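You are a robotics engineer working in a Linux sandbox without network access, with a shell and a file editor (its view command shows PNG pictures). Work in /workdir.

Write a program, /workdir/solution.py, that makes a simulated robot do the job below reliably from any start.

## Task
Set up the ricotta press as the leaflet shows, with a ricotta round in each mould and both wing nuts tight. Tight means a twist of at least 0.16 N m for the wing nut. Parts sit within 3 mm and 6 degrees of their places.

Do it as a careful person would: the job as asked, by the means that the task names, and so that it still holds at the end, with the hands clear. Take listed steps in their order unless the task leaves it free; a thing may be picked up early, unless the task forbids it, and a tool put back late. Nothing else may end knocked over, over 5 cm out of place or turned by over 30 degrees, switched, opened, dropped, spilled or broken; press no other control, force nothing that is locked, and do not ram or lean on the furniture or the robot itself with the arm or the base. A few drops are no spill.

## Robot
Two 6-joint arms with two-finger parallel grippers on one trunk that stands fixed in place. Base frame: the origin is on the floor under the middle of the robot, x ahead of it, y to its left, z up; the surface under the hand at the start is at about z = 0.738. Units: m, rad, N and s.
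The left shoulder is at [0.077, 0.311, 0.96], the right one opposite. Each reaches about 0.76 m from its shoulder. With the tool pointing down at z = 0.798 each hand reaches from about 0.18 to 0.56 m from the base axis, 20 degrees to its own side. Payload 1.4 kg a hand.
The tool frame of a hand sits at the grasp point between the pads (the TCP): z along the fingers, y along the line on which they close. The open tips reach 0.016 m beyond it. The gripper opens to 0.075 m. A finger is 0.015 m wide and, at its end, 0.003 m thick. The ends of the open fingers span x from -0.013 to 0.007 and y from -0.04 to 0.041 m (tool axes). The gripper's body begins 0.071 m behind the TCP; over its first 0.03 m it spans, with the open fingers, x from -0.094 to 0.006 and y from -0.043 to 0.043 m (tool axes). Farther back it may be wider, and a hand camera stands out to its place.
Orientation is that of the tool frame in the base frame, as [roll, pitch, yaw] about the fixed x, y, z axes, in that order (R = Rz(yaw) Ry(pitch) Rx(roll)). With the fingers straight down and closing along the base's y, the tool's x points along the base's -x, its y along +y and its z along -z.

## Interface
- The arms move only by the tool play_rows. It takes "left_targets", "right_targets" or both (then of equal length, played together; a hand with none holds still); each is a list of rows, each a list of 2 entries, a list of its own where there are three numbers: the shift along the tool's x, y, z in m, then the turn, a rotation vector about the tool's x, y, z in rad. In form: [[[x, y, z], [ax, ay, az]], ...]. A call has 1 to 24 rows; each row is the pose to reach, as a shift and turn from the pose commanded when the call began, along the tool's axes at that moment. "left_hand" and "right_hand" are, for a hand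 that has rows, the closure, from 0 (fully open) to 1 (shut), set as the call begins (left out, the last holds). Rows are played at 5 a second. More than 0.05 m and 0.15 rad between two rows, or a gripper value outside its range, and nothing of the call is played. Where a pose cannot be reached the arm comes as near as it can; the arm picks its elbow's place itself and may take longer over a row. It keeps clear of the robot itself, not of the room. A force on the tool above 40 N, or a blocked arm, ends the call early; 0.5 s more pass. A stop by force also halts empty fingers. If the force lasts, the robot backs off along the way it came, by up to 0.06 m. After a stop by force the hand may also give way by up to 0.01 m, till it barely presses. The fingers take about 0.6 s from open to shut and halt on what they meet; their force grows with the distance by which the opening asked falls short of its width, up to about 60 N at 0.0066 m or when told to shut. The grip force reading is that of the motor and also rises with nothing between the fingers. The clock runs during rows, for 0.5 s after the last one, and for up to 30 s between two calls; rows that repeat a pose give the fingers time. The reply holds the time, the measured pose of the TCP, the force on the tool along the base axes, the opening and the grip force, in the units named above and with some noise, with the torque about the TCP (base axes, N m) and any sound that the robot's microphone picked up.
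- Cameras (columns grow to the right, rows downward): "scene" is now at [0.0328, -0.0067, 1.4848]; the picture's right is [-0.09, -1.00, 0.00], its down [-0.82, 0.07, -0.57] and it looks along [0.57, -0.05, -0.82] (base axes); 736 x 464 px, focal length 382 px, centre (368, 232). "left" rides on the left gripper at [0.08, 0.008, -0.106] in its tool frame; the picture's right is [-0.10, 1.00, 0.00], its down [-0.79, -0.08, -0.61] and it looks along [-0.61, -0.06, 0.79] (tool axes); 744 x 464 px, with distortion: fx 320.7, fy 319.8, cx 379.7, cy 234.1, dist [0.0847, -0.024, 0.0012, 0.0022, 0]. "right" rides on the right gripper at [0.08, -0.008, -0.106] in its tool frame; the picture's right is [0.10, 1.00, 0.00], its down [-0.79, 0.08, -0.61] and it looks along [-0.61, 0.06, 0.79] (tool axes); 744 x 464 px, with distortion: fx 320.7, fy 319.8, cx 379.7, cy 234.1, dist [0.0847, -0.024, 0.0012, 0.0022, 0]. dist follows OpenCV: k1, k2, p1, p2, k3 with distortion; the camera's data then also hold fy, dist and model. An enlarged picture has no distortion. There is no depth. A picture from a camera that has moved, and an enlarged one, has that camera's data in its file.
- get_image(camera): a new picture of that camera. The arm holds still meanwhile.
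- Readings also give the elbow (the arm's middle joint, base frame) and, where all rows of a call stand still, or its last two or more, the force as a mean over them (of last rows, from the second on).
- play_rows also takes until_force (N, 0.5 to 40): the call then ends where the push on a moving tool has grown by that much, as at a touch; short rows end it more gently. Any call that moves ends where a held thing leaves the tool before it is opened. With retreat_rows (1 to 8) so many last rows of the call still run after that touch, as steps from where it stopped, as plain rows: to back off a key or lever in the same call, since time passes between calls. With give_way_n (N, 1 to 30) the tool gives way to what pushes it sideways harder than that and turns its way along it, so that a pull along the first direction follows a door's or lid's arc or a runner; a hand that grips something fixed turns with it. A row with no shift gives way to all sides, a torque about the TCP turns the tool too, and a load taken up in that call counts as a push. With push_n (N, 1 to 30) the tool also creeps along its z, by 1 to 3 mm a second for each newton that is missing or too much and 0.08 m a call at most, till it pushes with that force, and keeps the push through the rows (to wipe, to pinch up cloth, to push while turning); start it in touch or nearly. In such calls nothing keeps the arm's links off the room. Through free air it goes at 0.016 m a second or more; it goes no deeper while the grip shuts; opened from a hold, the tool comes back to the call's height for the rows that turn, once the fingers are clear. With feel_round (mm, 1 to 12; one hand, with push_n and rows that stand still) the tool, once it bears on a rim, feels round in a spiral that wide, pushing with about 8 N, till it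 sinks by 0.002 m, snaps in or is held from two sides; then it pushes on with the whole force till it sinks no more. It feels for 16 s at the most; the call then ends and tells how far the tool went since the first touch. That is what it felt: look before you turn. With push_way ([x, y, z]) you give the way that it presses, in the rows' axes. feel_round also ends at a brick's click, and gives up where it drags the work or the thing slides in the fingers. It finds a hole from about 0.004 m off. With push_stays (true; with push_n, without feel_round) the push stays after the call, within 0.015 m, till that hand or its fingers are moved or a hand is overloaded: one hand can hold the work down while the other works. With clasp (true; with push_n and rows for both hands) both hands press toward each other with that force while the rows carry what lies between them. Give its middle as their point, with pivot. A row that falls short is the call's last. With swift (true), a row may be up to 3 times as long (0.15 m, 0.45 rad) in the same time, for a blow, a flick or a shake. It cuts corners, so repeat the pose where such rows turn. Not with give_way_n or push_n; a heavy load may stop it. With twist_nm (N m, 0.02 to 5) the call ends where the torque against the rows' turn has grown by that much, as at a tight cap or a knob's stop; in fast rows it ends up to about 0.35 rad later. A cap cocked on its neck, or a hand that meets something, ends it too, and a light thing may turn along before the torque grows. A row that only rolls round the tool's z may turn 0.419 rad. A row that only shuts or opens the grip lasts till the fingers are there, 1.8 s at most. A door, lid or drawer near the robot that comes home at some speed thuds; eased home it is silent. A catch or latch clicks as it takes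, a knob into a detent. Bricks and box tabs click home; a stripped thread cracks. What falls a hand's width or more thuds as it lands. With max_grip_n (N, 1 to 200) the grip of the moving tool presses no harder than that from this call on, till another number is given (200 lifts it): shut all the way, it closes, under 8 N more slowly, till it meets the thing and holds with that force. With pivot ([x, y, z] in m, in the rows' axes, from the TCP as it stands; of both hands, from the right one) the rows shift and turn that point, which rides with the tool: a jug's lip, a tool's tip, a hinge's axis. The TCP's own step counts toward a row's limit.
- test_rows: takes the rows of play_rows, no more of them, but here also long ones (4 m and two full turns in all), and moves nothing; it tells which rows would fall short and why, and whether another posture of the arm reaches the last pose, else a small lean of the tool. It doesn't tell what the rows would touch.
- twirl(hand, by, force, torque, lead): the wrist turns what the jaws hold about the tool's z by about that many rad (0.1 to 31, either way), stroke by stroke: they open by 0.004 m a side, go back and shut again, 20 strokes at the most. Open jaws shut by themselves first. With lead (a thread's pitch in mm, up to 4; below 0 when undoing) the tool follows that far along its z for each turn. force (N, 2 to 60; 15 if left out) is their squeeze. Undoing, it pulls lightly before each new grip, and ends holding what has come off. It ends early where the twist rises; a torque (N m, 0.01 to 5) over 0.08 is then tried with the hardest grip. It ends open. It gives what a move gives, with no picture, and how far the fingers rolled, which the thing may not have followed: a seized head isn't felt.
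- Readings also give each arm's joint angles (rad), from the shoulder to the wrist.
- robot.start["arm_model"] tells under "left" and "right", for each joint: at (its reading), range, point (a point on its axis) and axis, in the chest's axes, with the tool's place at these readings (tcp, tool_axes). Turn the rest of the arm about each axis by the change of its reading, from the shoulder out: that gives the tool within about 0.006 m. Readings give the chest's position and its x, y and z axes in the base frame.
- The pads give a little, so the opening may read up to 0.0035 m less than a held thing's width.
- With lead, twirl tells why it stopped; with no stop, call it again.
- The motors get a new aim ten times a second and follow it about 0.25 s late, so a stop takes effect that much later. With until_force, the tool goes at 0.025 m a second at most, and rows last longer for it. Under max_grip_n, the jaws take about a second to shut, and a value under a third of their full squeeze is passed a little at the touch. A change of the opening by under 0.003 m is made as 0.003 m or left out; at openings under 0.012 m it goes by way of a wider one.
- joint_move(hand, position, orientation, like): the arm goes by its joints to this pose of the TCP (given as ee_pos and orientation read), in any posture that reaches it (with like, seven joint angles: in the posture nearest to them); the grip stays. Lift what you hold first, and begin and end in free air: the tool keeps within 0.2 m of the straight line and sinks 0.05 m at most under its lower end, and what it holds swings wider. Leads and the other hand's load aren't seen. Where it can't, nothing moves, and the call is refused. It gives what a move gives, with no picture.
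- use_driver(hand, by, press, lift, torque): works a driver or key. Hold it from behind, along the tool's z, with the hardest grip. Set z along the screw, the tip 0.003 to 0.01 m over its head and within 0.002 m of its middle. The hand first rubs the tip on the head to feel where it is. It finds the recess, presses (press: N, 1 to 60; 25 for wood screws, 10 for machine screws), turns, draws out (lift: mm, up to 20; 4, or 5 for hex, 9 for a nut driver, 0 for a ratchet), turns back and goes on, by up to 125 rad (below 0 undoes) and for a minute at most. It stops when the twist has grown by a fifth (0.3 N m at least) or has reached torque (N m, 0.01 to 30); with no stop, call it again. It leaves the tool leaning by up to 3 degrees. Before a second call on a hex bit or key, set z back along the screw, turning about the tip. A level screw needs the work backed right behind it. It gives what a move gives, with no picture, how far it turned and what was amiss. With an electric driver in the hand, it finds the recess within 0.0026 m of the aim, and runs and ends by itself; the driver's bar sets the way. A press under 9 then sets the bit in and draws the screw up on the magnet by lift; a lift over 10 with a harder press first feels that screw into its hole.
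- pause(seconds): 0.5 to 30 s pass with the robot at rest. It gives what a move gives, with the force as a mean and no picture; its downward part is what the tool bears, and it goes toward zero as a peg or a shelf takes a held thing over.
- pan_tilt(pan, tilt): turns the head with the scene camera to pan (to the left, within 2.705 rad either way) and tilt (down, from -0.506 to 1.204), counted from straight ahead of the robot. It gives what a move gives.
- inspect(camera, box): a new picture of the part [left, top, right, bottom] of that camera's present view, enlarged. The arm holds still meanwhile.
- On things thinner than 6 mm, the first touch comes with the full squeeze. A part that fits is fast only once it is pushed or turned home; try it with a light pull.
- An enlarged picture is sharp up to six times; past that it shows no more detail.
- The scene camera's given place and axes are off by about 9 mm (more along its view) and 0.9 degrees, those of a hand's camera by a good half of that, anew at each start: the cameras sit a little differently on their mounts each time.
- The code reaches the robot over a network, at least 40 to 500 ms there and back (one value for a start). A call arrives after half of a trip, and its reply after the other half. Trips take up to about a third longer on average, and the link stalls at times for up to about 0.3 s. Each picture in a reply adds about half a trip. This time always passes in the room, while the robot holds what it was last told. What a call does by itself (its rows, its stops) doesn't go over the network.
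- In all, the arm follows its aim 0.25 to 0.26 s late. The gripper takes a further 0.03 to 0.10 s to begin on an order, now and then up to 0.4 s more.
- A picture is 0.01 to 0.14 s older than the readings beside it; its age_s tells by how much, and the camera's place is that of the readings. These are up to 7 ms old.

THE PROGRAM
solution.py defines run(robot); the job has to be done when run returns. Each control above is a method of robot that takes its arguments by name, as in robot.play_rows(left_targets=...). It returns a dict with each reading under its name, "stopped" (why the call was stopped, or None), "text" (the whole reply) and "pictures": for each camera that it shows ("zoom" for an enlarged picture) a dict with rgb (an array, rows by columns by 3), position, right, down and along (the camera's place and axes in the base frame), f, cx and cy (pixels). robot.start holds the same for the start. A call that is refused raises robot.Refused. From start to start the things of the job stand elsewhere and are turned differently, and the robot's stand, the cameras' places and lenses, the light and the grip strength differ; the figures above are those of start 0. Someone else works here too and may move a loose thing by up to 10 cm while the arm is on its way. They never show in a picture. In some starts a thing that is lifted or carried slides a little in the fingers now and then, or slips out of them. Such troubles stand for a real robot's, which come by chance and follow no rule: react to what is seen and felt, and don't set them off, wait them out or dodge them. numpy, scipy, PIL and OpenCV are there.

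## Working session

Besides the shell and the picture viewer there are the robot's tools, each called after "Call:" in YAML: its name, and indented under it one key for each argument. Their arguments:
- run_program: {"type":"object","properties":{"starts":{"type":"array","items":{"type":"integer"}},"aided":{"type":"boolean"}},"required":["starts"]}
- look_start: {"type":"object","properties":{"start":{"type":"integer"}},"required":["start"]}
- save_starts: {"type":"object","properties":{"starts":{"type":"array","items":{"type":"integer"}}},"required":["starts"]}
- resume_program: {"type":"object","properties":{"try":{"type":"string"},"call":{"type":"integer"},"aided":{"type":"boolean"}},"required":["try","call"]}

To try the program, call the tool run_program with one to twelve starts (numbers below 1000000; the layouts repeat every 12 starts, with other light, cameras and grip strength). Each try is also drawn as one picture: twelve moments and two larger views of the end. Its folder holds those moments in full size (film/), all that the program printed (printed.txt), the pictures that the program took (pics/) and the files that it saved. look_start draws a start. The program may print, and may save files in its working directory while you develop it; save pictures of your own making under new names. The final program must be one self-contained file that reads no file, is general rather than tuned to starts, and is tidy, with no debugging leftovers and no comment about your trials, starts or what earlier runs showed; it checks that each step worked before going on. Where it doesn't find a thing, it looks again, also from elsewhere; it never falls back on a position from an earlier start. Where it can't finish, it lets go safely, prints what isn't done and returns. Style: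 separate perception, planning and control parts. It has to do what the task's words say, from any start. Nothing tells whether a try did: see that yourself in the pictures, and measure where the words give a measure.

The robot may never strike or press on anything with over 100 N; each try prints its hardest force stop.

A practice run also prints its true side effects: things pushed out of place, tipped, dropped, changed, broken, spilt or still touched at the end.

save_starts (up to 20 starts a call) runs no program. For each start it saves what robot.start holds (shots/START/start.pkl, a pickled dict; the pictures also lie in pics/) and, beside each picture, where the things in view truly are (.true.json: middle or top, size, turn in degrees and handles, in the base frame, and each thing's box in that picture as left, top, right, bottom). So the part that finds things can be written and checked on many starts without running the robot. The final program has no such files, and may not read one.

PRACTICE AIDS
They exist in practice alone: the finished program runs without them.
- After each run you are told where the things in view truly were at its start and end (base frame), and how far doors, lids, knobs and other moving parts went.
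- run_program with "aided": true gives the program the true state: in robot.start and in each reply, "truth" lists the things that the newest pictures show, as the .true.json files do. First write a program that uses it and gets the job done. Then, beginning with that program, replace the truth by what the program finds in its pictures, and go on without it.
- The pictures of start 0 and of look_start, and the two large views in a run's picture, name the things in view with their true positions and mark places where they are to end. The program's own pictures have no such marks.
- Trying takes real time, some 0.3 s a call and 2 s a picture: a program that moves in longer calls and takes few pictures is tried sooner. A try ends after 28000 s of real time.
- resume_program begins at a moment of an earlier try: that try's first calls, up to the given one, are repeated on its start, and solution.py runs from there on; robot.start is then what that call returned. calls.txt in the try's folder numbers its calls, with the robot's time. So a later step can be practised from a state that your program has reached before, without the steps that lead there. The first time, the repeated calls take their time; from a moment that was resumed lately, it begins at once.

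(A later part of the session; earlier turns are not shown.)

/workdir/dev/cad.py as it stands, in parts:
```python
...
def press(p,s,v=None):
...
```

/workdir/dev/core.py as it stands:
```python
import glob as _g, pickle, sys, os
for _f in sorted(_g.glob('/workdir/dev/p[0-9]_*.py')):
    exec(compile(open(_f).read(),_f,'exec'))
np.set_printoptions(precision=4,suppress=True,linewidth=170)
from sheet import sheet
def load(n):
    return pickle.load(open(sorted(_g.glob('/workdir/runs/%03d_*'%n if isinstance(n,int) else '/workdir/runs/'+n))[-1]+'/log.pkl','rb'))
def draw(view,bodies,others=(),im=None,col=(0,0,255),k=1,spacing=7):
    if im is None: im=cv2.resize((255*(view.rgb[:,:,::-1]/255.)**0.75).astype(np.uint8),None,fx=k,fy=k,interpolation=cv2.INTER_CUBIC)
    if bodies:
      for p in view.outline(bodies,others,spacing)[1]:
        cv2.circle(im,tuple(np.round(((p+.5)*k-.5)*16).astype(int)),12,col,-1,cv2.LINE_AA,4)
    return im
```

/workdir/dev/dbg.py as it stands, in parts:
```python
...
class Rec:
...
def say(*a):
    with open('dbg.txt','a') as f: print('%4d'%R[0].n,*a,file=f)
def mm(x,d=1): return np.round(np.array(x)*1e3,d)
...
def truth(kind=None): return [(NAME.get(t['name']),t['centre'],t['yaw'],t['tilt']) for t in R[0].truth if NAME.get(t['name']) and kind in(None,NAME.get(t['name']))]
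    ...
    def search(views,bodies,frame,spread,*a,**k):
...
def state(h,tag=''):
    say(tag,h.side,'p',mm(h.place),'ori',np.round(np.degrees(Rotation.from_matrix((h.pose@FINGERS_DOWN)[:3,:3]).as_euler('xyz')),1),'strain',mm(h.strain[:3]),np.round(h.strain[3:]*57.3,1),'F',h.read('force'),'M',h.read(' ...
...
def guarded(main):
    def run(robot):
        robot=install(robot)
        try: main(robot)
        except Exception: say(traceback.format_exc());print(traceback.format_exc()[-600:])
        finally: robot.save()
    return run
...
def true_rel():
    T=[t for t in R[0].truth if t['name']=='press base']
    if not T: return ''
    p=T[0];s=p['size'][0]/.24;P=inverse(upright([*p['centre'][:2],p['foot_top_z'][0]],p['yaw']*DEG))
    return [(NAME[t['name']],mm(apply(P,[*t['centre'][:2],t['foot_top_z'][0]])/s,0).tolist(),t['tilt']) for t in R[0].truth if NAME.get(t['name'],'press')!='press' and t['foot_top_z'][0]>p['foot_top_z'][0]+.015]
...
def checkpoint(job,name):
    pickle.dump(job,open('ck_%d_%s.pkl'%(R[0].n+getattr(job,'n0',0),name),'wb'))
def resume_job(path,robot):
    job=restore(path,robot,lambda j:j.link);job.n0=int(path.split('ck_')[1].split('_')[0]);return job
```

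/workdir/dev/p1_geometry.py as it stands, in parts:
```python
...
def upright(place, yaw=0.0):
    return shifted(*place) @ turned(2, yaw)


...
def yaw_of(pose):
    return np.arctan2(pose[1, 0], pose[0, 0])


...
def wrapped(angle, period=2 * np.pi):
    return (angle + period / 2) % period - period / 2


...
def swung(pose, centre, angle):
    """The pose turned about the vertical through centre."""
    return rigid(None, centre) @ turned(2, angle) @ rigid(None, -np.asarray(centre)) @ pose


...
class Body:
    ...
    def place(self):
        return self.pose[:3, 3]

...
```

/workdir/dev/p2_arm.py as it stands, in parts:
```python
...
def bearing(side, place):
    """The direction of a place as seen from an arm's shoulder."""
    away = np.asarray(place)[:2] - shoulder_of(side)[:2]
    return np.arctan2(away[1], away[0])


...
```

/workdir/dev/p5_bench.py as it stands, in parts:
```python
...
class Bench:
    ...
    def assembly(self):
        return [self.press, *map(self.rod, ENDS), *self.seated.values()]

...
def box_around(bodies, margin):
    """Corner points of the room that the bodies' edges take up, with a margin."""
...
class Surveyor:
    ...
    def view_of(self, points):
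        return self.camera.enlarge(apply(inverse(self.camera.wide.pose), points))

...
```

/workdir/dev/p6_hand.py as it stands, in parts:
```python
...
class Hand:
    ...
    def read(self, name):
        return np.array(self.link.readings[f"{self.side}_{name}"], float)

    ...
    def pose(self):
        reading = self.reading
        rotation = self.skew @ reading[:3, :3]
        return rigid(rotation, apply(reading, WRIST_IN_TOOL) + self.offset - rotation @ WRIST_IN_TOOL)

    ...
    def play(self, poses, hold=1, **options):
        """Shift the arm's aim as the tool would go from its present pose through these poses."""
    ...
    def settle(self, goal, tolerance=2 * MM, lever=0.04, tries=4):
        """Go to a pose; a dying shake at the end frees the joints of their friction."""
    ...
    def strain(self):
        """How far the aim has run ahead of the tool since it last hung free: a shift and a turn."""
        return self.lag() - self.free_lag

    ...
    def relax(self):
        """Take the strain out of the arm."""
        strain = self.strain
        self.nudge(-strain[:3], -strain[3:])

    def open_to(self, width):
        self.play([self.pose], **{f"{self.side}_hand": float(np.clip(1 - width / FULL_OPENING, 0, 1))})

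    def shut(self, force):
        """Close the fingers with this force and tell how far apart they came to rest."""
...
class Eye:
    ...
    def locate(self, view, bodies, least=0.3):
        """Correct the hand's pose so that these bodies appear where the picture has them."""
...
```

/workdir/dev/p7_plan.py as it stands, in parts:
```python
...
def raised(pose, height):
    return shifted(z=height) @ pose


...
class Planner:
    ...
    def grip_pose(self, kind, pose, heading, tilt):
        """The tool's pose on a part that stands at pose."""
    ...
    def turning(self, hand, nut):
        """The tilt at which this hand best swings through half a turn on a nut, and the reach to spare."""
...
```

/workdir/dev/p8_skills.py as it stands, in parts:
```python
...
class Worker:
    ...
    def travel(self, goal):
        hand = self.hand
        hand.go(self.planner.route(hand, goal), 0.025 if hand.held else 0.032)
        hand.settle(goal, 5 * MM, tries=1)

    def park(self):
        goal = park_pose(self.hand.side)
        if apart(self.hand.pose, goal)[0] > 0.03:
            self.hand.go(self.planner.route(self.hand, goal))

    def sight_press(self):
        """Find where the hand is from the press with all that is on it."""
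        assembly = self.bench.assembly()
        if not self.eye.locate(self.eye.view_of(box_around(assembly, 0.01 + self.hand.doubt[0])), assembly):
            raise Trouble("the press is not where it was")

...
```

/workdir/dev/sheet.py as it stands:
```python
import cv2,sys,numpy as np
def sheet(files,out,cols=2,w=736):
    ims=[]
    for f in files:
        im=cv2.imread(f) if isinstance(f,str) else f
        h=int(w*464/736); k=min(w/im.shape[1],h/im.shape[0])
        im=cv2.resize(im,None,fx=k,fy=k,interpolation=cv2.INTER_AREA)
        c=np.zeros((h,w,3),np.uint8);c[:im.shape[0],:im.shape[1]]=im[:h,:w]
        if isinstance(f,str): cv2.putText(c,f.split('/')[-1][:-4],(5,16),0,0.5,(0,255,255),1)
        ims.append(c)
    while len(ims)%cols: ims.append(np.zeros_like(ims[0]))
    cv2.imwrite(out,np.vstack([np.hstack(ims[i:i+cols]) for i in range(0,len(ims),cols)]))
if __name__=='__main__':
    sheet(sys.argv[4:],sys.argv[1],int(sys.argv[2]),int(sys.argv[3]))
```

View /workdir/start0/pics/000_scene.png

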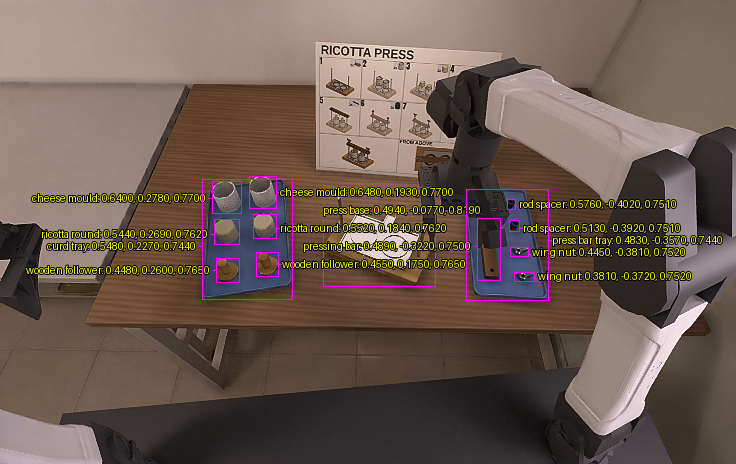

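```bash
cd /workdir; ls runs; ls runs/014_start5 | head -30; cut -c1-220 runs/014_start5/dbg.txt | tail -40; cat dev/cad.py | head -100
```

```text
002_start0
004_start0
005_start3
006_start3
007_start5
008_start10
008_start9
009_start0
009_start1
009_start10
009_start11
009_start2
009_start3
009_start4
009_start5
009_start6
009_start7
009_start8
009_start9
010_start3
011_start3
012_start3
013_start3
013_start5
014_start5
calls.txt
ck_648_snug.pkl
dbg.txt
film
film.png
fit
log.pkl
pics
printed.txt
solution.py
  67 stroke 6 z/s 166.0 [('bar', [1.0, 8.0, 124.0], 0), ('nut', [-100.0, 7.0, 164.0], 0), ('nut', [100.0, 8.0, 168.0], 0)] [('nut', [0.375, -0.09, 0.901], 126.0, 0), ('nut', [0.371, 0.102, 0.904], -118.0, 0)] [('press', 
  68    settle [0.  1.2 1.6] [ 0.1 -0.1  0.1]
  70 shut right p [383.3 -91.9 918.3] ori [  0.1   0.3 125.3] strain [-0.4 -0.4 -0.3] [0.1 0.2 0. ] F [-0.1 -0.6  0. ] M [-0.03  0.05 -0.02] op 16.2
  72      turned -181.5 strain [ 0.5 -1.9 -0.1] [ 0.3  0.1 -0.8] F [2.8 0.8 1.3] M [-0.05  0.02  0.04] op 16.2
  76    settle [-0.2 -0.5 -1.5] [0.1 0.2 0.2]
  77    fit locate         nut      3 sc 0.54 n 342 cost  0.0 [ 0.2 -0.5  0.1] [-0. -0. -0.]
  77    fit main           nut      1 sc 0.56 n 138 cost  0.3 [-0.1  0.1 -0.2] [-0.1 -0.   1.3]
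  77 stroke 7 z/s 165.2 [('bar', [1.0, 8.0, 124.0], 0), ('nut', [-100.0, 7.0, 163.0], 0), ('nut', [100.0, 8.0, 168.0], 0)] [('nut', [0.375, -0.09, 0.9], -54.0, 0), ('nut', [0.371, 0.102, 0.904], -118.0, 0)] [('press', [0
  78    settle [-0.3 -0.6 -1.3] [-0.1  0.2 -0.1]
  80 shut right p [382.6 -90.7 919.9] ori [ -0.1   0.  125.3] strain [ 0.6  0.2 -0. ] [ 0.1 -0.1  0.1] F [-1.7 -0.9  0.1] M [ 0.02 -0.05  0.04] op 16.2
  82      turned -181.3 strain [ 1.1 -1.5  0.1] [ 0.  -0.5 -0.8] F [2.7 0.4 1.9] M [0.01 0.04 0.03] op 16.2
  86    settle [0.6 0.1 0.9] [-0.1 -0.2  0.1]
  87    fit locate         nut      3 sc 0.53 n 338 cost  0.0 [ 0.1  0.4 -0.1] [ 0.1  0.  -0.1]
  87    fit main           nut      1 sc 0.54 n 138 cost  0.4 [-0.   0.  -0.2] [-0.1 -0.1  2.2]
  87 stroke 8 z/s 164.3 [('bar', [1.0, 8.0, 124.0], 0), ('nut', [-100.0, 7.0, 163.0], 0), ('nut', [100.0, 8.0, 168.0], 0)] [('nut', [0.375, -0.09, 0.899], 126.0, 0), ('nut', [0.371, 0.102, 0.904], -118.0, 0)] [('press', 
  88    settle [-0.1  0.1 -0.4] [ 0.1  0.3 -0.1]
  90 shut right p [382.7 -91.2 918.3] ori [ -0.1   0.3 126.2] strain [ 0.2  0.1 -0. ] [0. 0. 0.] F [-0.5 -0.8  0.2] M [-0.02  0.03  0.  ] op 16.2
  92      turned -182.4 strain [ 1.1 -1.7  0.3] [ 0.1 -0.4 -0.7] F [1.8 1.5 2.3] M [-0.03 -0.03  0.05] op 16.2
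  96    settle [0.  0.1 0.4] [-0.2 -0.2 -0. ]
  97    fit locate         nut      3 sc 0.55 n 343 cost  0.0 [ 0.2 -0.1  0.4] [-0.1  0.1 -0. ]
  97    fit main           nut      1 sc 0.54 n 142 cost  0.2 [ 0.  -0.1  0.1] [ 0.1 -0.   1.2]
  97 stroke 9 z/s 163.8 [('bar', [1.0, 8.0, 124.0], 0), ('nut', [-100.0, 7.0, 162.0], 0), ('nut', [100.0, 8.0, 168.0], 0)] [('nut', [0.375, -0.09, 0.899], -55.0, 0), ('nut', [0.371, 0.102, 0.904], -118.0, 0)] [('press', 
  98    settle [ 1.5  0.2 -0. ] [ 0.2 -0.1  0.2]
 100 shut right p [382.4 -90.9 919.3] ori [  0.    0.1 124.8] strain [-1.  -0.5 -1.8] [-0.1  0.2 -0.1] F [-1.1 -0.7 -0.8] M [0.   0.01 0.01] op 16.2
 102      turned -181.0 strain [ 0.1 -2.3 -1.4] [-0.3 -0.2 -0.8] F [2.1 0.8 1.8] M [ 0.02 -0.03  0.02] op 16.2
 107    settle [-0.3 -0.6  0.3] [-0.1  0.1  0. ]
 108    fit locate         nut      3 sc 0.54 n 345 cost  0.0 [-0.3  0.  -0.5] [-0.2 -0.1  0.2]
 108    fit main           nut      1 sc 0.57 n 138 cost  0.2 [-0. -0. -0.] [-0.1 -0.   1.5]
 108 stroke 10 z/s 163.1 [('bar', [1.0, 8.0, 124.0], 0), ('nut', [-100.0, 7.0, 162.0], 0), ('nut', [100.0, 8.0, 168.0], 0)] [('nut', [0.375, -0.09, 0.898], 126.0, 0), ('nut', [0.371, 0.102, 0.904], -118.0, 0)] [('press',
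 109    settle [0.3 0.5 0.1] [ 0.  -0.1  0. ]
 111 shut right p [382.8 -91.2 916.6] ori [ -0.   -0.  125.3] strain [-0.3 -0.5 -0. ] [-0.1  0.1 -0.1] F [2.3 0.5 0.2] M [0.02 0.   0.02] op 16.2
 113      turned -181.5 strain [ 0.3 -2.4  0.3] [-0.   0.1 -0.8] F [1.8 1.6 1.8] M [-0.12  0.07  0.05] op 16.2
 117    settle [ 0.9 -0.5  0.8] [ 0.2 -0.   0.1]
 118    fit locate         nut      3 sc 0.53 n 342 cost  0.0 [0.  0.5 0.4] [-0.1  0.   0.1]
 118    fit main           nut      1 sc 0.55 n 138 cost  0.3 [-0.1  0.  -0.2] [-0.1 -0.1  1.2]
 118 stroke 11 z/s 162.2 [('bar', [1.0, 8.0, 124.0], 0), ('nut', [-100.0, 7.0, 161.0], 0), ('nut', [100.0, 8.0, 168.0], 0)] [('nut', [0.375, -0.09, 0.898], -55.0, 0), ('nut', [0.371, 0.102, 0.904], -118.0, 0)] [('press',
 119    settle [ 0.5  0.1 -0.4] [-0.1 -0.2 -0.4]
 121 shut right p [382.6 -91.4 916.4] ori [  0.   -0.  125.3] strain [-0.4  0.2 -0.2] [0.1 0.1 0.1] F [-0.3 -0.6 -0.1] M [-0.03 -0.03  0.01] op 16.2
 123      turned -178.1 strain [ 5.3 -3.2 -1.1] [-0.4 -0.6 -4. ] F [1.2 1.8 0.6] M [-0.22 -0.07  0.54] op 19.5
 124 [('mould', [40.0, 8.0, 26.0], 0), ('round', [-40.0, 7.0, 30.0], 0), ('follower', [39.0, 8.0, 74.0], 0), ('spacer', [100.0, 8.0, 140.0], 0), ('mould', [-40.0, 7.0, 26.0], 0), ('round', [39.0, 7.0, 30.0], 0), ('follow
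import sys; sys.path.insert(0,'/workdir/dev')
from core import *
def views_of(log):
    out=[];last=log[0][2]
    for n,k,r in log:
        if 'left_ee_pos' in r: last=r
        if n=='inspect':
            v=View(r['pictures']['zoom']);v.cam=k['camera'];v.reply=last;v.box=k['box']
            if v.cam!='scene':
                v.tool=rigid(Rotation.from_euler('xyz',last[v.cam+'_orientation']).as_matrix(),last[v.cam+'_ee_pos'])
                v.opening=last[v.cam+'_opening'];v.q=np.array(last[v.cam+'_joint angles'])[[0,1,3,4,5,6]]
            out.append(v)
    return out
def bundle(make,params,free,items,iters=6,blurs=(2.5,1.5,1.2,1,1,1),spread=[.01]*3+[.1]*3):
    """items: list of [view,pose,s]; refines poses and shared params."""
    params=dict(params)
    for blur in blurs:
        A=[];B=[];nf=len(free);Hs=np.eye(nf)*0.5;gs=np.zeros(nf);keep=[];sc=[]
        for it in items:
            v,T,s=it[:3]
            sh=make(params,s,v);b=Body(sh,T);eye=apply(inverse(T),v.eye)
            pts,pix,nrm=v.outline([b])
            if len(pts)<10: keep.append(None);continue
            loc=apply(inverse(T),pts)
            step=7*norm(eye)/v.focal
            full,_=sh.outline(eye,step)
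            from scipy.spatial import cKDTree
            idx=cKDTree(full).query(loc)[1]
            Jp=[]
            for f in free:
                for e in (1e-4,-1e-4,3e-5):
                    q=dict(params);q[f]+=e
                    f2,_=make(q,s,v).outline(eye,step)
                    if len(f2)==len(full): break
                Jp.append(np.einsum('ni,ni->n',nrm,v.project(apply(T,f2[idx]))-pix)/e)
            Jp=np.array(Jp).T
            Jt=np.einsum('ni,nij->nj',nrm,pixel_rates(v,pts,T))
            off,st=v.edges_across(pix,nrm,int(2.5*blur)+2)
            sup=st*np.exp(-.5*(off/blur)**2);sh_=sup**2/((sup**2).sum(1,keepdims=True)+.03)
            w=sh_.sum(1);rw=(sh_*off).sum(1);sc.append(sup.max(1).mean())
            Htt=Jt.T@(Jt*w[:,None])+np.diag(1/np.array(it[3] if len(it)>3 else spread)**2);Htp=Jt.T@(Jp*w[:,None]);gt=Jt.T@rw
            Hs+=Jp.T@(Jp*w[:,None])-Htp.T@np.linalg.solve(Htt,Htp);gs+=Jp.T@rw-Htp.T@np.linalg.solve(Htt,gt)
            keep.append((Htt,Htp,gt))
        d=np.linalg.solve(Hs,gs)*1.3
        for f,x in zip(free,d): params[f]+=x
        for it,k in zip(items,keep):
            if k: it[1]=it[1]@from_twist(np.linalg.solve(k[0],k[2]-k[1]@d))
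        print('blur',blur,'score %.3f'%np.mean(sc),' '.join('%s=%.2f'%(f,params[f]) for f in free))
    return params
def press(p,s,v=None):
    k=s*MM;g=lambda n:p[n]*k
    def rim(a,b,z): return [(g('sp'),-b,z),(a,-b,z),(a,b,z),(-a,b,z),(-a,-b,z),(-g('sp'),-b,z)]
    circles=[];walls=[];solids=[block([-120*k,-65*k,0],[120*k,65*k,g('hb')]),]
    for x in (-1,1):
        circles+=[(x*g('xr'),g('hr'),g('ro')),(x*g('xr'),g('hr2'),g('ri')),(x*g('xd'),g('top'),g('rt'))]
        walls+=[(x*g('xd'),g('rd'),g('th'),g('top')-1.5*k)]
        solids+=[Tube(g('ro'),0,g('hr'),g('ri'),x*g('xr')),Tube(g('rd')-.1*k,0,g('top')-1.2*k,x=x*g('xd'))]
    lines=[rim(g('a'),g('b'),g('ht')),rim(g('a2'),g('b2'),g('ht'))]
    return Shape(circles,walls,lines,solids)
PP=dict(sp=12,hb=20,xr=40.7,hr=28,hr2=28,ro=34,ri=31,xd=101.5,top=175,rt=3,rd=4,th=150,a=84.7,b=53,a2=83.2,b2=51.5,ht=29)
def finger_solids(opening):
    out=[]
    for sg in (-1,1):
        pts=[]
        from scipy.spatial import ConvexHull
        for z in (-0.07,-0.058,0.018):
            back,th=finger_section(z)
            for x in (back,0.008):
                for y in (-0.002,th+0.002): pts.append([x,sg*(opening/2+y),z])
        e=ConvexHull(pts).equations;out.append(Convex(e[:,:3],-e[:,3]))
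    return out+[block([-.094,-.065,-.1],[.008,.065,-.062])]
if __name__=='__main__':
    items=[];ims=[]
    for name in ('008_start10','008_start9'):
        log=load(name);b=[t for r in log if 'truth' in r[2] for t in r[2]['truth'] if t['name']=='press base'][0]
        s=b['size'][0]/.24;F=upright([*b['centre'][:2],b['foot_top_z'][0]],b['yaw']*DEG)@shifted(0,0.01*s)
        for i,v in enumerate(views_of(log)):
            if v.box[1]==140: continue
            if v.cam!='scene': v.screens=[Body(Shape(solids=finger_solids(v.opening)),v.tool)]
            body=Body(press(PP,s),F)
            fr=F if v.cam=='scene' else rigid(None,apply(v.tool,WRIST_IN_TOOL))
            f=search([v],[body],fr,[.01]*3+([.02]*3 if v.cam=='scene' else [.05]*3),turns=(-.05,0,.05))
            v.name=name;v.F=F;v.score=f.score
            items.append([v,f.motion@F,s])
            if len(items)%24==1: ims.append(draw(v,[body.at(f.motion@F)],im=draw(v,[body],col=(255,0,0))))
    print(np.round([it[0].score for it in items],2))
    sheet(ims[:6],'/tmp/a.png',2,736)
    for it in items: it[0]._slopes=None
    pickle.dump(items,open('/tmp/items.pkl','wb'))
```

```bash
cd /workdir; ls runs/014_start5/fit | head -30; ls runs/013_start5/fit | tail -25; python3 dev/sheet.py /tmp/a.png 2 744 runs/014_start5/fit/0067.jpg runs/013_start5/fit/$(ls runs/013_start5/fit | tail -1) runs/013_start5/fit/$(ls runs/013_start5/fit | tail -3 | head -1) runs/010_start3/pics/097_zoom.png
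```

```text
0005.jpg
0007.jpg
0017.jpg
0027.jpg
0037.jpg
0047.jpg
0057.jpg
0067.jpg
0077.jpg
0087.jpg
0097.jpg
0108.jpg
0118.jpg
0370.jpg
0388.jpg
0389.jpg
0394.jpg
0396.jpg
0403.jpg
0407.jpg
0409.jpg
0429.jpg
0430.jpg
0434.jpg
0436.jpg
0442.jpg
0446.jpg
0450.jpg
0467.jpg
0468.jpg
0473.jpg
0476.jpg
0483.jpg
0487.jpg
0489.jpg
0508.jpg
0523.jpg
0524.jpg
```

View /tmp/a.png

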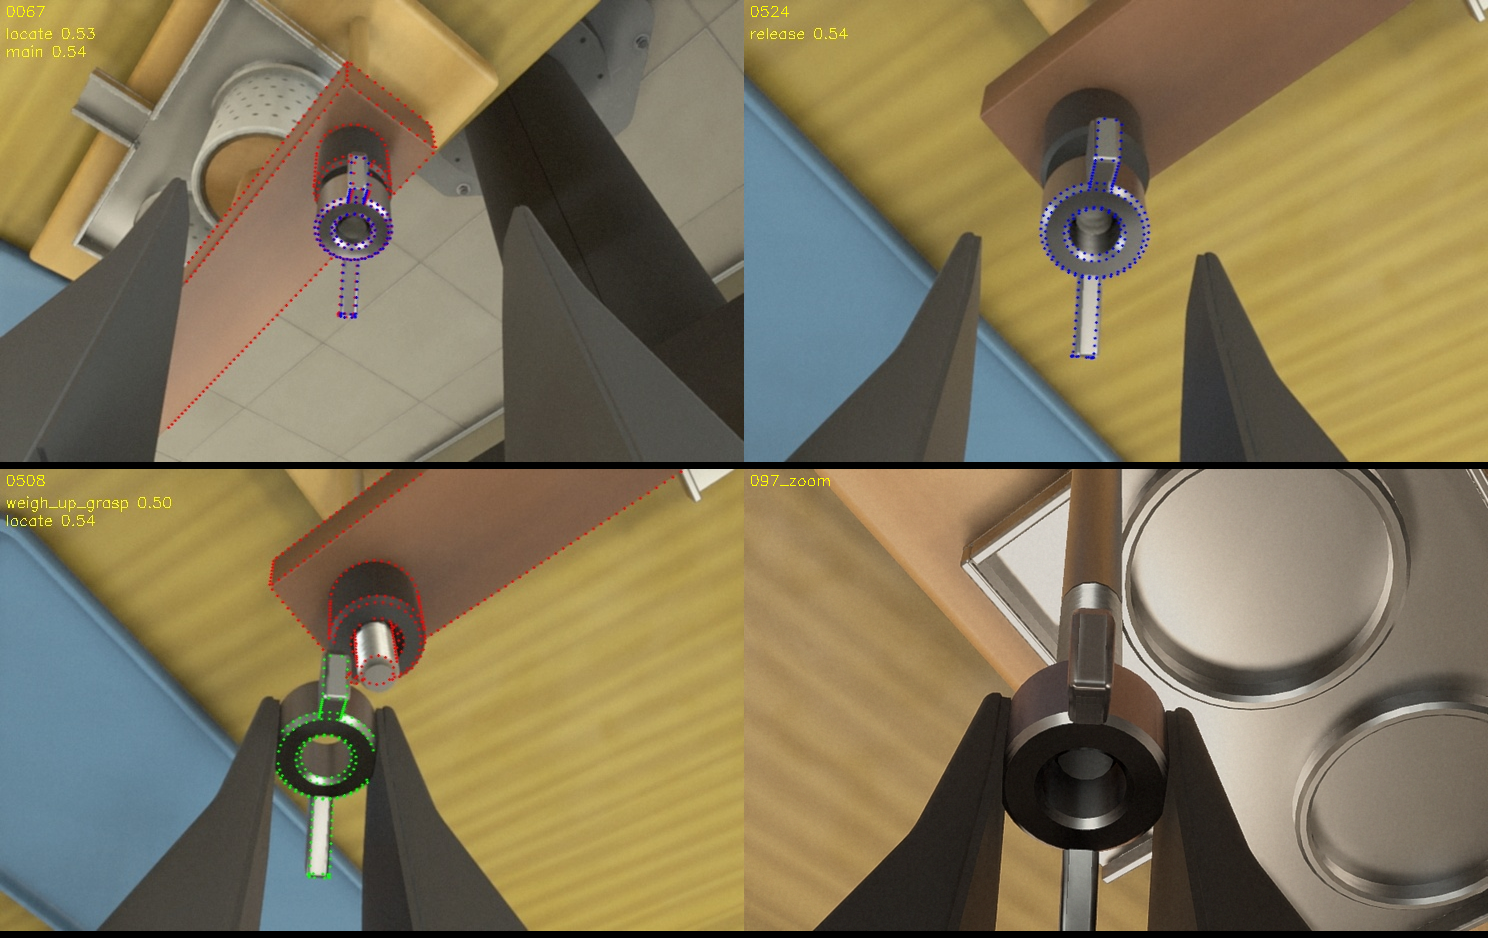

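```bash
cd /workdir; grep -E "sink|seated|>> put|took" runs/013_start5/dbg.txt | cut -c1-150
```

```text
  76    took mould width 55.4 expected 55.5 true [np.float64(56.0)] grasp [  25.1    0.    34.7   17.1 -134.3   -7.1]
  78 >> put 1
 101    sink foot-mouth [ 1.2 -0.1 -7.2] z/s 28.0 strain [-1.8  1.2 -8.9] F [-1.3  0.9  2. ]
 106    seated ('mould', 1) (array([39.4,  0.4, 27.6]), np.float64(0.1)) true [('mould', [40.0, 8.0, 26.0], 0)]
 118    took mould width 55.4 expected 55.4 true [np.float64(56.0)] grasp [  21.5    0.    37.8  -13.  -144.5    4.3]
 120 >> put -1
 140    sink foot-mouth [-0.8 -0.5 -7.5] z/s 27.7 strain [-1.2  1.6 -9.5] F [-1.5  2.1  1.6]
 145    seated ('mould', -1) (array([-40.6,  -1. ,  27.9]), np.float64(0.5)) true [('mould', [40.0, 8.0, 26.0], 0), ('mould', [-40.0, 7.0, 26.0], 0)]
 156    took round width 47.1 expected 46.4 true [np.float64(47.0)] grasp [   3.5    0.    40.9   -1.1 -170.4    0.3]
 158 >> put -1
 180    sink foot-mouth [ -0.4  -0.3 -22.1] z/s 64.8 strain [-0.9  2.3 -6.6] F [-1.1  0.3  0.5]
 185    seated ('round', -1) (array([-40.2,  -0.8,  31.9]), np.float64(0.3)) true [('mould', [40.0, 8.0, 26.0], 0), ('round', [-40.0, 7.0, 30.0], 0), 
 196    took round width 46.8 expected 46.4 true [np.float64(47.0)] grasp [   4.9    0.    39.6  -18.6 -169.2    1.3]
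 198 >> put 1
 219    sink foot-mouth [  1.3   0.2 -20. ] z/s 66.7 strain [-0.5 -0.2 -5.9] F [-0.5 -1.   0.1]
 224    seated ('round', 1) (array([39.5, -1.1, 31.2]), np.float64(0.4)) true [('round', [-40.0, 7.0, 30.0], 0), ('mould', [-40.0, 7.0, 26.0], 0), ('r
 235    took follower width 21.0 expected 21.0 true [np.float64(48.0)] grasp [   5.6    0.    43.   -22.3 -168.6    1.9]
 237 >> put -1
 257    sink foot-mouth [ -0.3  -0.1 -11.1] z/s 76.2 strain [-1.7  2.  -9.4] F [0.  0.2 0.7]
 262    seated ('follower', -1) (array([-40. ,  -0.6,  75.6]), np.float64(0.3)) true [('mould', [-40.0, 7.0, 26.0], 0), ('round', [40.0, 7.0, 30.0], 0
 273    took follower width 21.0 expected 21.0 true [np.float64(48.0)] grasp [  -0.4    0.    43.5   -1.9 -179.9   -0.1]
 275 >> put 1
 292    sink foot-mouth [ 0.4 -0.2  1.4] z/s 89.1 strain [-2.   2.4 -8.1] F [ 0.7 -0.3  1.6]
 296    sink foot-mouth [ 0.3  0.  -5.8] z/s 81.6 strain [-1.9  2.1 -8.4] F [0.8 0.1 0.7]
 298    sink foot-mouth [  0.8   0.  -10.2] z/s 77.0 strain [ -2.6   2.  -10. ] F [-0.1 -0.2  0.7]
 303    seated ('follower', 1) (array([38.8,  0.8, 75.1]), np.float64(0.2)) true [('mould', [-40.0, 7.0, 26.0], 0), ('round', [40.0, 7.0, 30.0], 0), (
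 316    took bar width 30.9 expected 30.6 true [np.float64(31.0)] grasp [ -48.6    0.    22.6   -0.2 -175.    -0.1]
 318 >> put 0
 342    sink foot-mouth [  0.4   0.5 -33.1] z/s 139.9 strain [ -1.7  -1.8 -10.9] F [1.2 3.1 4.1]
 345    sink foot-mouth [  0.3   0.5 -43.7] z/s 128.8 strain [ -1.6  -1.8 -12.3] F [0.6 0.2 2.9]
 350    seated ('bar', 0) (array([ -0.5,  -0.4, 124.8]), np.float64(0.5)) true [('round', [40.0, 7.0, 30.0], 0), ('follower', [-39.0, 7.0, 74.0], 0), 
 362    took spacer width 19.1 expected 19.1 true [np.float64(19.0)] grasp [   4.3    0.    20.6    1.1 -155.    -0.5]
 364 >> put 1
 376    sink foot-mouth [0.8 1.  3.8] z/s 178.6 strain [-2.5 -1.  -8.6] F [0.7 0.2 0.7]
 384    sink foot-mouth [  0.4   1.5 -32.1] z/s 141.0 strain [ -2.1  -1.6 -11.2] F [1.2 2.7 1.7]
 389    seated ('spacer', 1) (array([100.7,  -0.1, 142.4]), np.float64(0.5)) true [('round', [40.0, 7.0, 30.0], 0), ('follower', [-39.0, 7.0, 74.0], 0
 401    took spacer width 19.4 expected 19.1 true [np.float64(19.0)] grasp [   3.8    0.    21.2    0.9 -164.8   -0.1]
 403 >> put -1
 425    sink foot-mouth [  1.3   0.3 -34.7] z/s 138.3 strain [-1.7 -0.2 -9. ] F [0.7 1.2 1.5]
 430    seated ('spacer', -1) (array([-100.1,   -1.9,  139.4]), np.float64(1.1)) true [('follower', [-39.0, 7.0, 74.0], 0), ('spacer', [-100.0, 7.0, 1
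 440    took nut width 17.1 expected 17.2 true [np.float64(17.0)] grasp [   5.3    0.    20.2   -0.  -155.     0.3]
 442 >> put 1
 460    sink foot-mouth [ 0.1  0.2 -1.1] z/s 173.4 strain [-0.7 -0.1 -9. ] F [1.3 2.  4.8]
 463    sink foot-mouth [ 0.3  2.4 -6.9] z/s 167.4 strain [-0.9 -2.3 -8.2] F [0.2 0.8 3.4]
 468    seated ('nut', 1) (array([101.6,  -1.1, 169. ]), np.float64(1.0)) true [('spacer', [-100.0, 7.0, 140.0], 0), ('bar', [1.0, 8.0, 124.0], 0), ('
 481    took nut width 17.1 expected 17.2 true [np.float64(17.0)] grasp [  0.1   0.   18.2  -0.4 179.9  -0.1]
 483 >> put -1
 501    sink foot-mouth [0.2 0.5 0.1] z/s 174.7 strain [-0.8 -1.9 -9. ] F [ 2.3 -0.1  8.4]
 502    sink foot-mouth [0.2 0.3 0.2] z/s 174.8 strain [-0.7 -1.7 -9.1] F [-0.2  0.7  4.7]
 503    sink foot-mouth [-0.2  0.7  0.2] z/s 174.8 strain [-0.3 -2.1 -9.1] F [-0.9 -0.6  3.9]
 516    sink foot-mouth [ 1.1  0.8 -0.8] z/s 173.8 strain [-1.4 -0.3 -8.9] F [ 1.9 -1.1  2.3]
 519    sink foot-mouth [ 1.4  0.1 -6.5] z/s 167.8 strain [-1.7  0.3 -8.2] F [ 1.9 -0.5  4.1]
 524    seated ('nut', -1) (array([-100.4,   -1.7,  168.8]), np.float64(1.2)) true [('bar', [1.0, 8.0, 124.0], 0), ('nut', [-100.0, 7.0, 168.0], 0), (
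```

```bash
cd /workdir; cat > solution.py <<'EOF'
import sys; sys.path.insert(0,'/workdir/dev')
from dbg import *
def run(robot): guarded(main)(robot)
def main(robot):
    job=resume_job('013_start5/ck_524_nut.pkl',robot);bench=job.bench
    for w,end in ((job.workers[1],-1),(job.workers[0],1)):
        for o in job.workers:
            if o is not w: o.park()
        h=w.hand;eye=w.eye
        nut=bench.seated['nut',end];nut.pose=upright(nut.place,yaw_of(nut.pose))
        tilt=job.planner.turning(h,nut)[0];ahead=bearing(h.side,nut.place);say('tilt',tilt/DEG,job.planner.turning(h,nut))
        def tool():
            hd=ahead+110*DEG-(ahead+110*DEG-yaw_of(nut.pose))%np.pi
            return job.planner.grip_pose('nut',nut.pose,hd,tilt)
        h.open_to(.075);w.travel(raised(tool(),.03));w.sight_press();h.settle(raised(tool(),.004))
        done=False;turned_=0
        for k in range(20):
            v=eye.view_of(box_around([nut],.02));eye.locate(v,[nut,bench.seated['spacer',end],bench.seated['bar',0]])
            f=core.search([v],[nut],nut.pose,[.0005,.0005,.001,.004,.004,.1],[b for b in bench.assembly() if b is not nut]);p=f.motion@nut.pose;nut.pose=upright(p[:3,3],yaw_of(p))
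            z=(nut.place[2]-bench.press.place[2])/bench.scale*1e3
            say('stroke',k,'z/s %.1f'%z,[t for t in true_rel() if t[0] in('nut',)],truth('nut'),truth('press'))
            checkpoint(job,'stroke%d'%k)
            h.settle(tool());h.shut(30);state(h,'shut')
            a=wrapped(yaw_of(h.pose@FINGERS_DOWN)-ahead)+np.pi/2;total=0
            slow=end==-1 and k>=11
            n=int(a/(4*DEG)) if slow else 1
            over=0
            for i in range(n):
                p=h.pose;m=int(a/n/.14)+1;y0=yaw_of(p@FINGERS_DOWN)
                st=h.play([raised(swung(p,nut.place,-a/n*j/m),-.0002*a/n*j/m) for j in range(1,m+1)],hold=1,**({} if slow else {'twist_nm':.12}))
                total+=wrapped(yaw_of(h.pose@FINGERS_DOWN)-y0+1.5)-1.5
                say('     turned %.1f'%(total/DEG),'strain',mm(h.strain[:3]),np.round(h.strain[3:]/DEG,1),'F',h.read('force'),'M',h.read('moment'),'op',mm(h.opening))
                if st: say(h.link.readings['text'])
                if abs(h.read('moment')[2])>.25: over+=1
                if over>=3 or st: done=True;break
            nut.pose=raised(swung(nut.pose,nut.place,total),total*.0002)
            if done: break
            h.relax();h.open_to(.075)
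            p=h.pose;b=wrapped(yaw_of(tool()@FINGERS_DOWN)-yaw_of(p@FINGERS_DOWN)-2)+2
            h.play([swung(p,nut.place,b*j/23) for j in range(1,24)]);h.settle(tool())
        eye.view_of(box_around([nut],.02));say(truth('nut'),truth('press'))
        h.relax();state(h,'relaxed');h.open_to(.075);eye.view_of(box_around([nut],.02));say(truth('nut'),truth('press'))
        h.go([raised(h.pose,.03)])
    job.surveyor.view_of(box_around(bench.assembly(),.02));say(true_rel(),truth('nut'),truth('press'))
    checkpoint(job,'snug')
EOF
```

```text
(no output)
```

Call:
resume_program:
  try: "013_start5"
  call: 524
  aided: true

```text
start 5: the program ran to its end; ended at 1583 s after 268 calls; force stops 0; side effects: none; picture: runs/015_start5/film.png
truly, at the start (base frame, m): press base middle [0.471, 0.001, 0.816], turned 20.0 degrees; cheese mould middle [0.628, 0.295, 0.765], turned -90.0 degrees; ricotta round middle [0.536, 0.295, 0.757], turned -90.0 degrees; wooden follower middle [0.445, 0.294, 0.76], turned -90.0 degrees; rod spacer middle [0.502, -0.299, 0.746], turned -90.0 degrees; cheese mould middle [0.628, 0.196, 0.765], turned -90.0 degrees; ricotta round middle [0.536, 0.196, 0.757], turned -90.0 degrees; wooden follower middle [0.445, 0.196, 0.76], turned -90.0 degrees; rod spacer middle [0.567, -0.298, 0.746], turned -90.0 degrees; pressing bar middle [0.466, -0.237, 0.744], turned 0.0 degrees; wing nut middle [0.432, -0.299, 0.747], turned -90.0 degrees; wing nut middle [0.367, -0.299, 0.747], turned -90.0 degrees; press bar tray middle [0.467, -0.27, 0.738], turned -90.0 degrees; curd tray middle [0.536, 0.245, 0.738], turned -90.0 degrees
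truly, at the end (base frame, m): press base middle [0.381, 0.007, 0.816], turned 91.0 degrees; cheese mould middle [0.373, 0.044, 0.786], turned -68.0 degrees; wooden follower middle [0.374, 0.044, 0.827], turned -129.0 degrees; rod spacer middle [0.373, 0.103, 0.876], turned -39.0 degrees; cheese mould middle [0.376, -0.032, 0.786], turned -141.0 degrees; wooden follower middle [0.375, -0.032, 0.827], turned -166.0 degrees; rod spacer middle [0.376, -0.089, 0.876], turned -58.0 degrees; pressing bar middle [0.374, 0.007, 0.859], turned 91.0 degrees; wing nut middle [0.376, -0.09, 0.897], turned -159.0 degrees; wing nut middle [0.374, 0.102, 0.897], turned -41.0 degrees; curd tray middle [0.536, 0.245, 0.738], turned -90.0 degrees; press bar tray middle [0.467, -0.27, 0.738], turned -90.0 degrees
```

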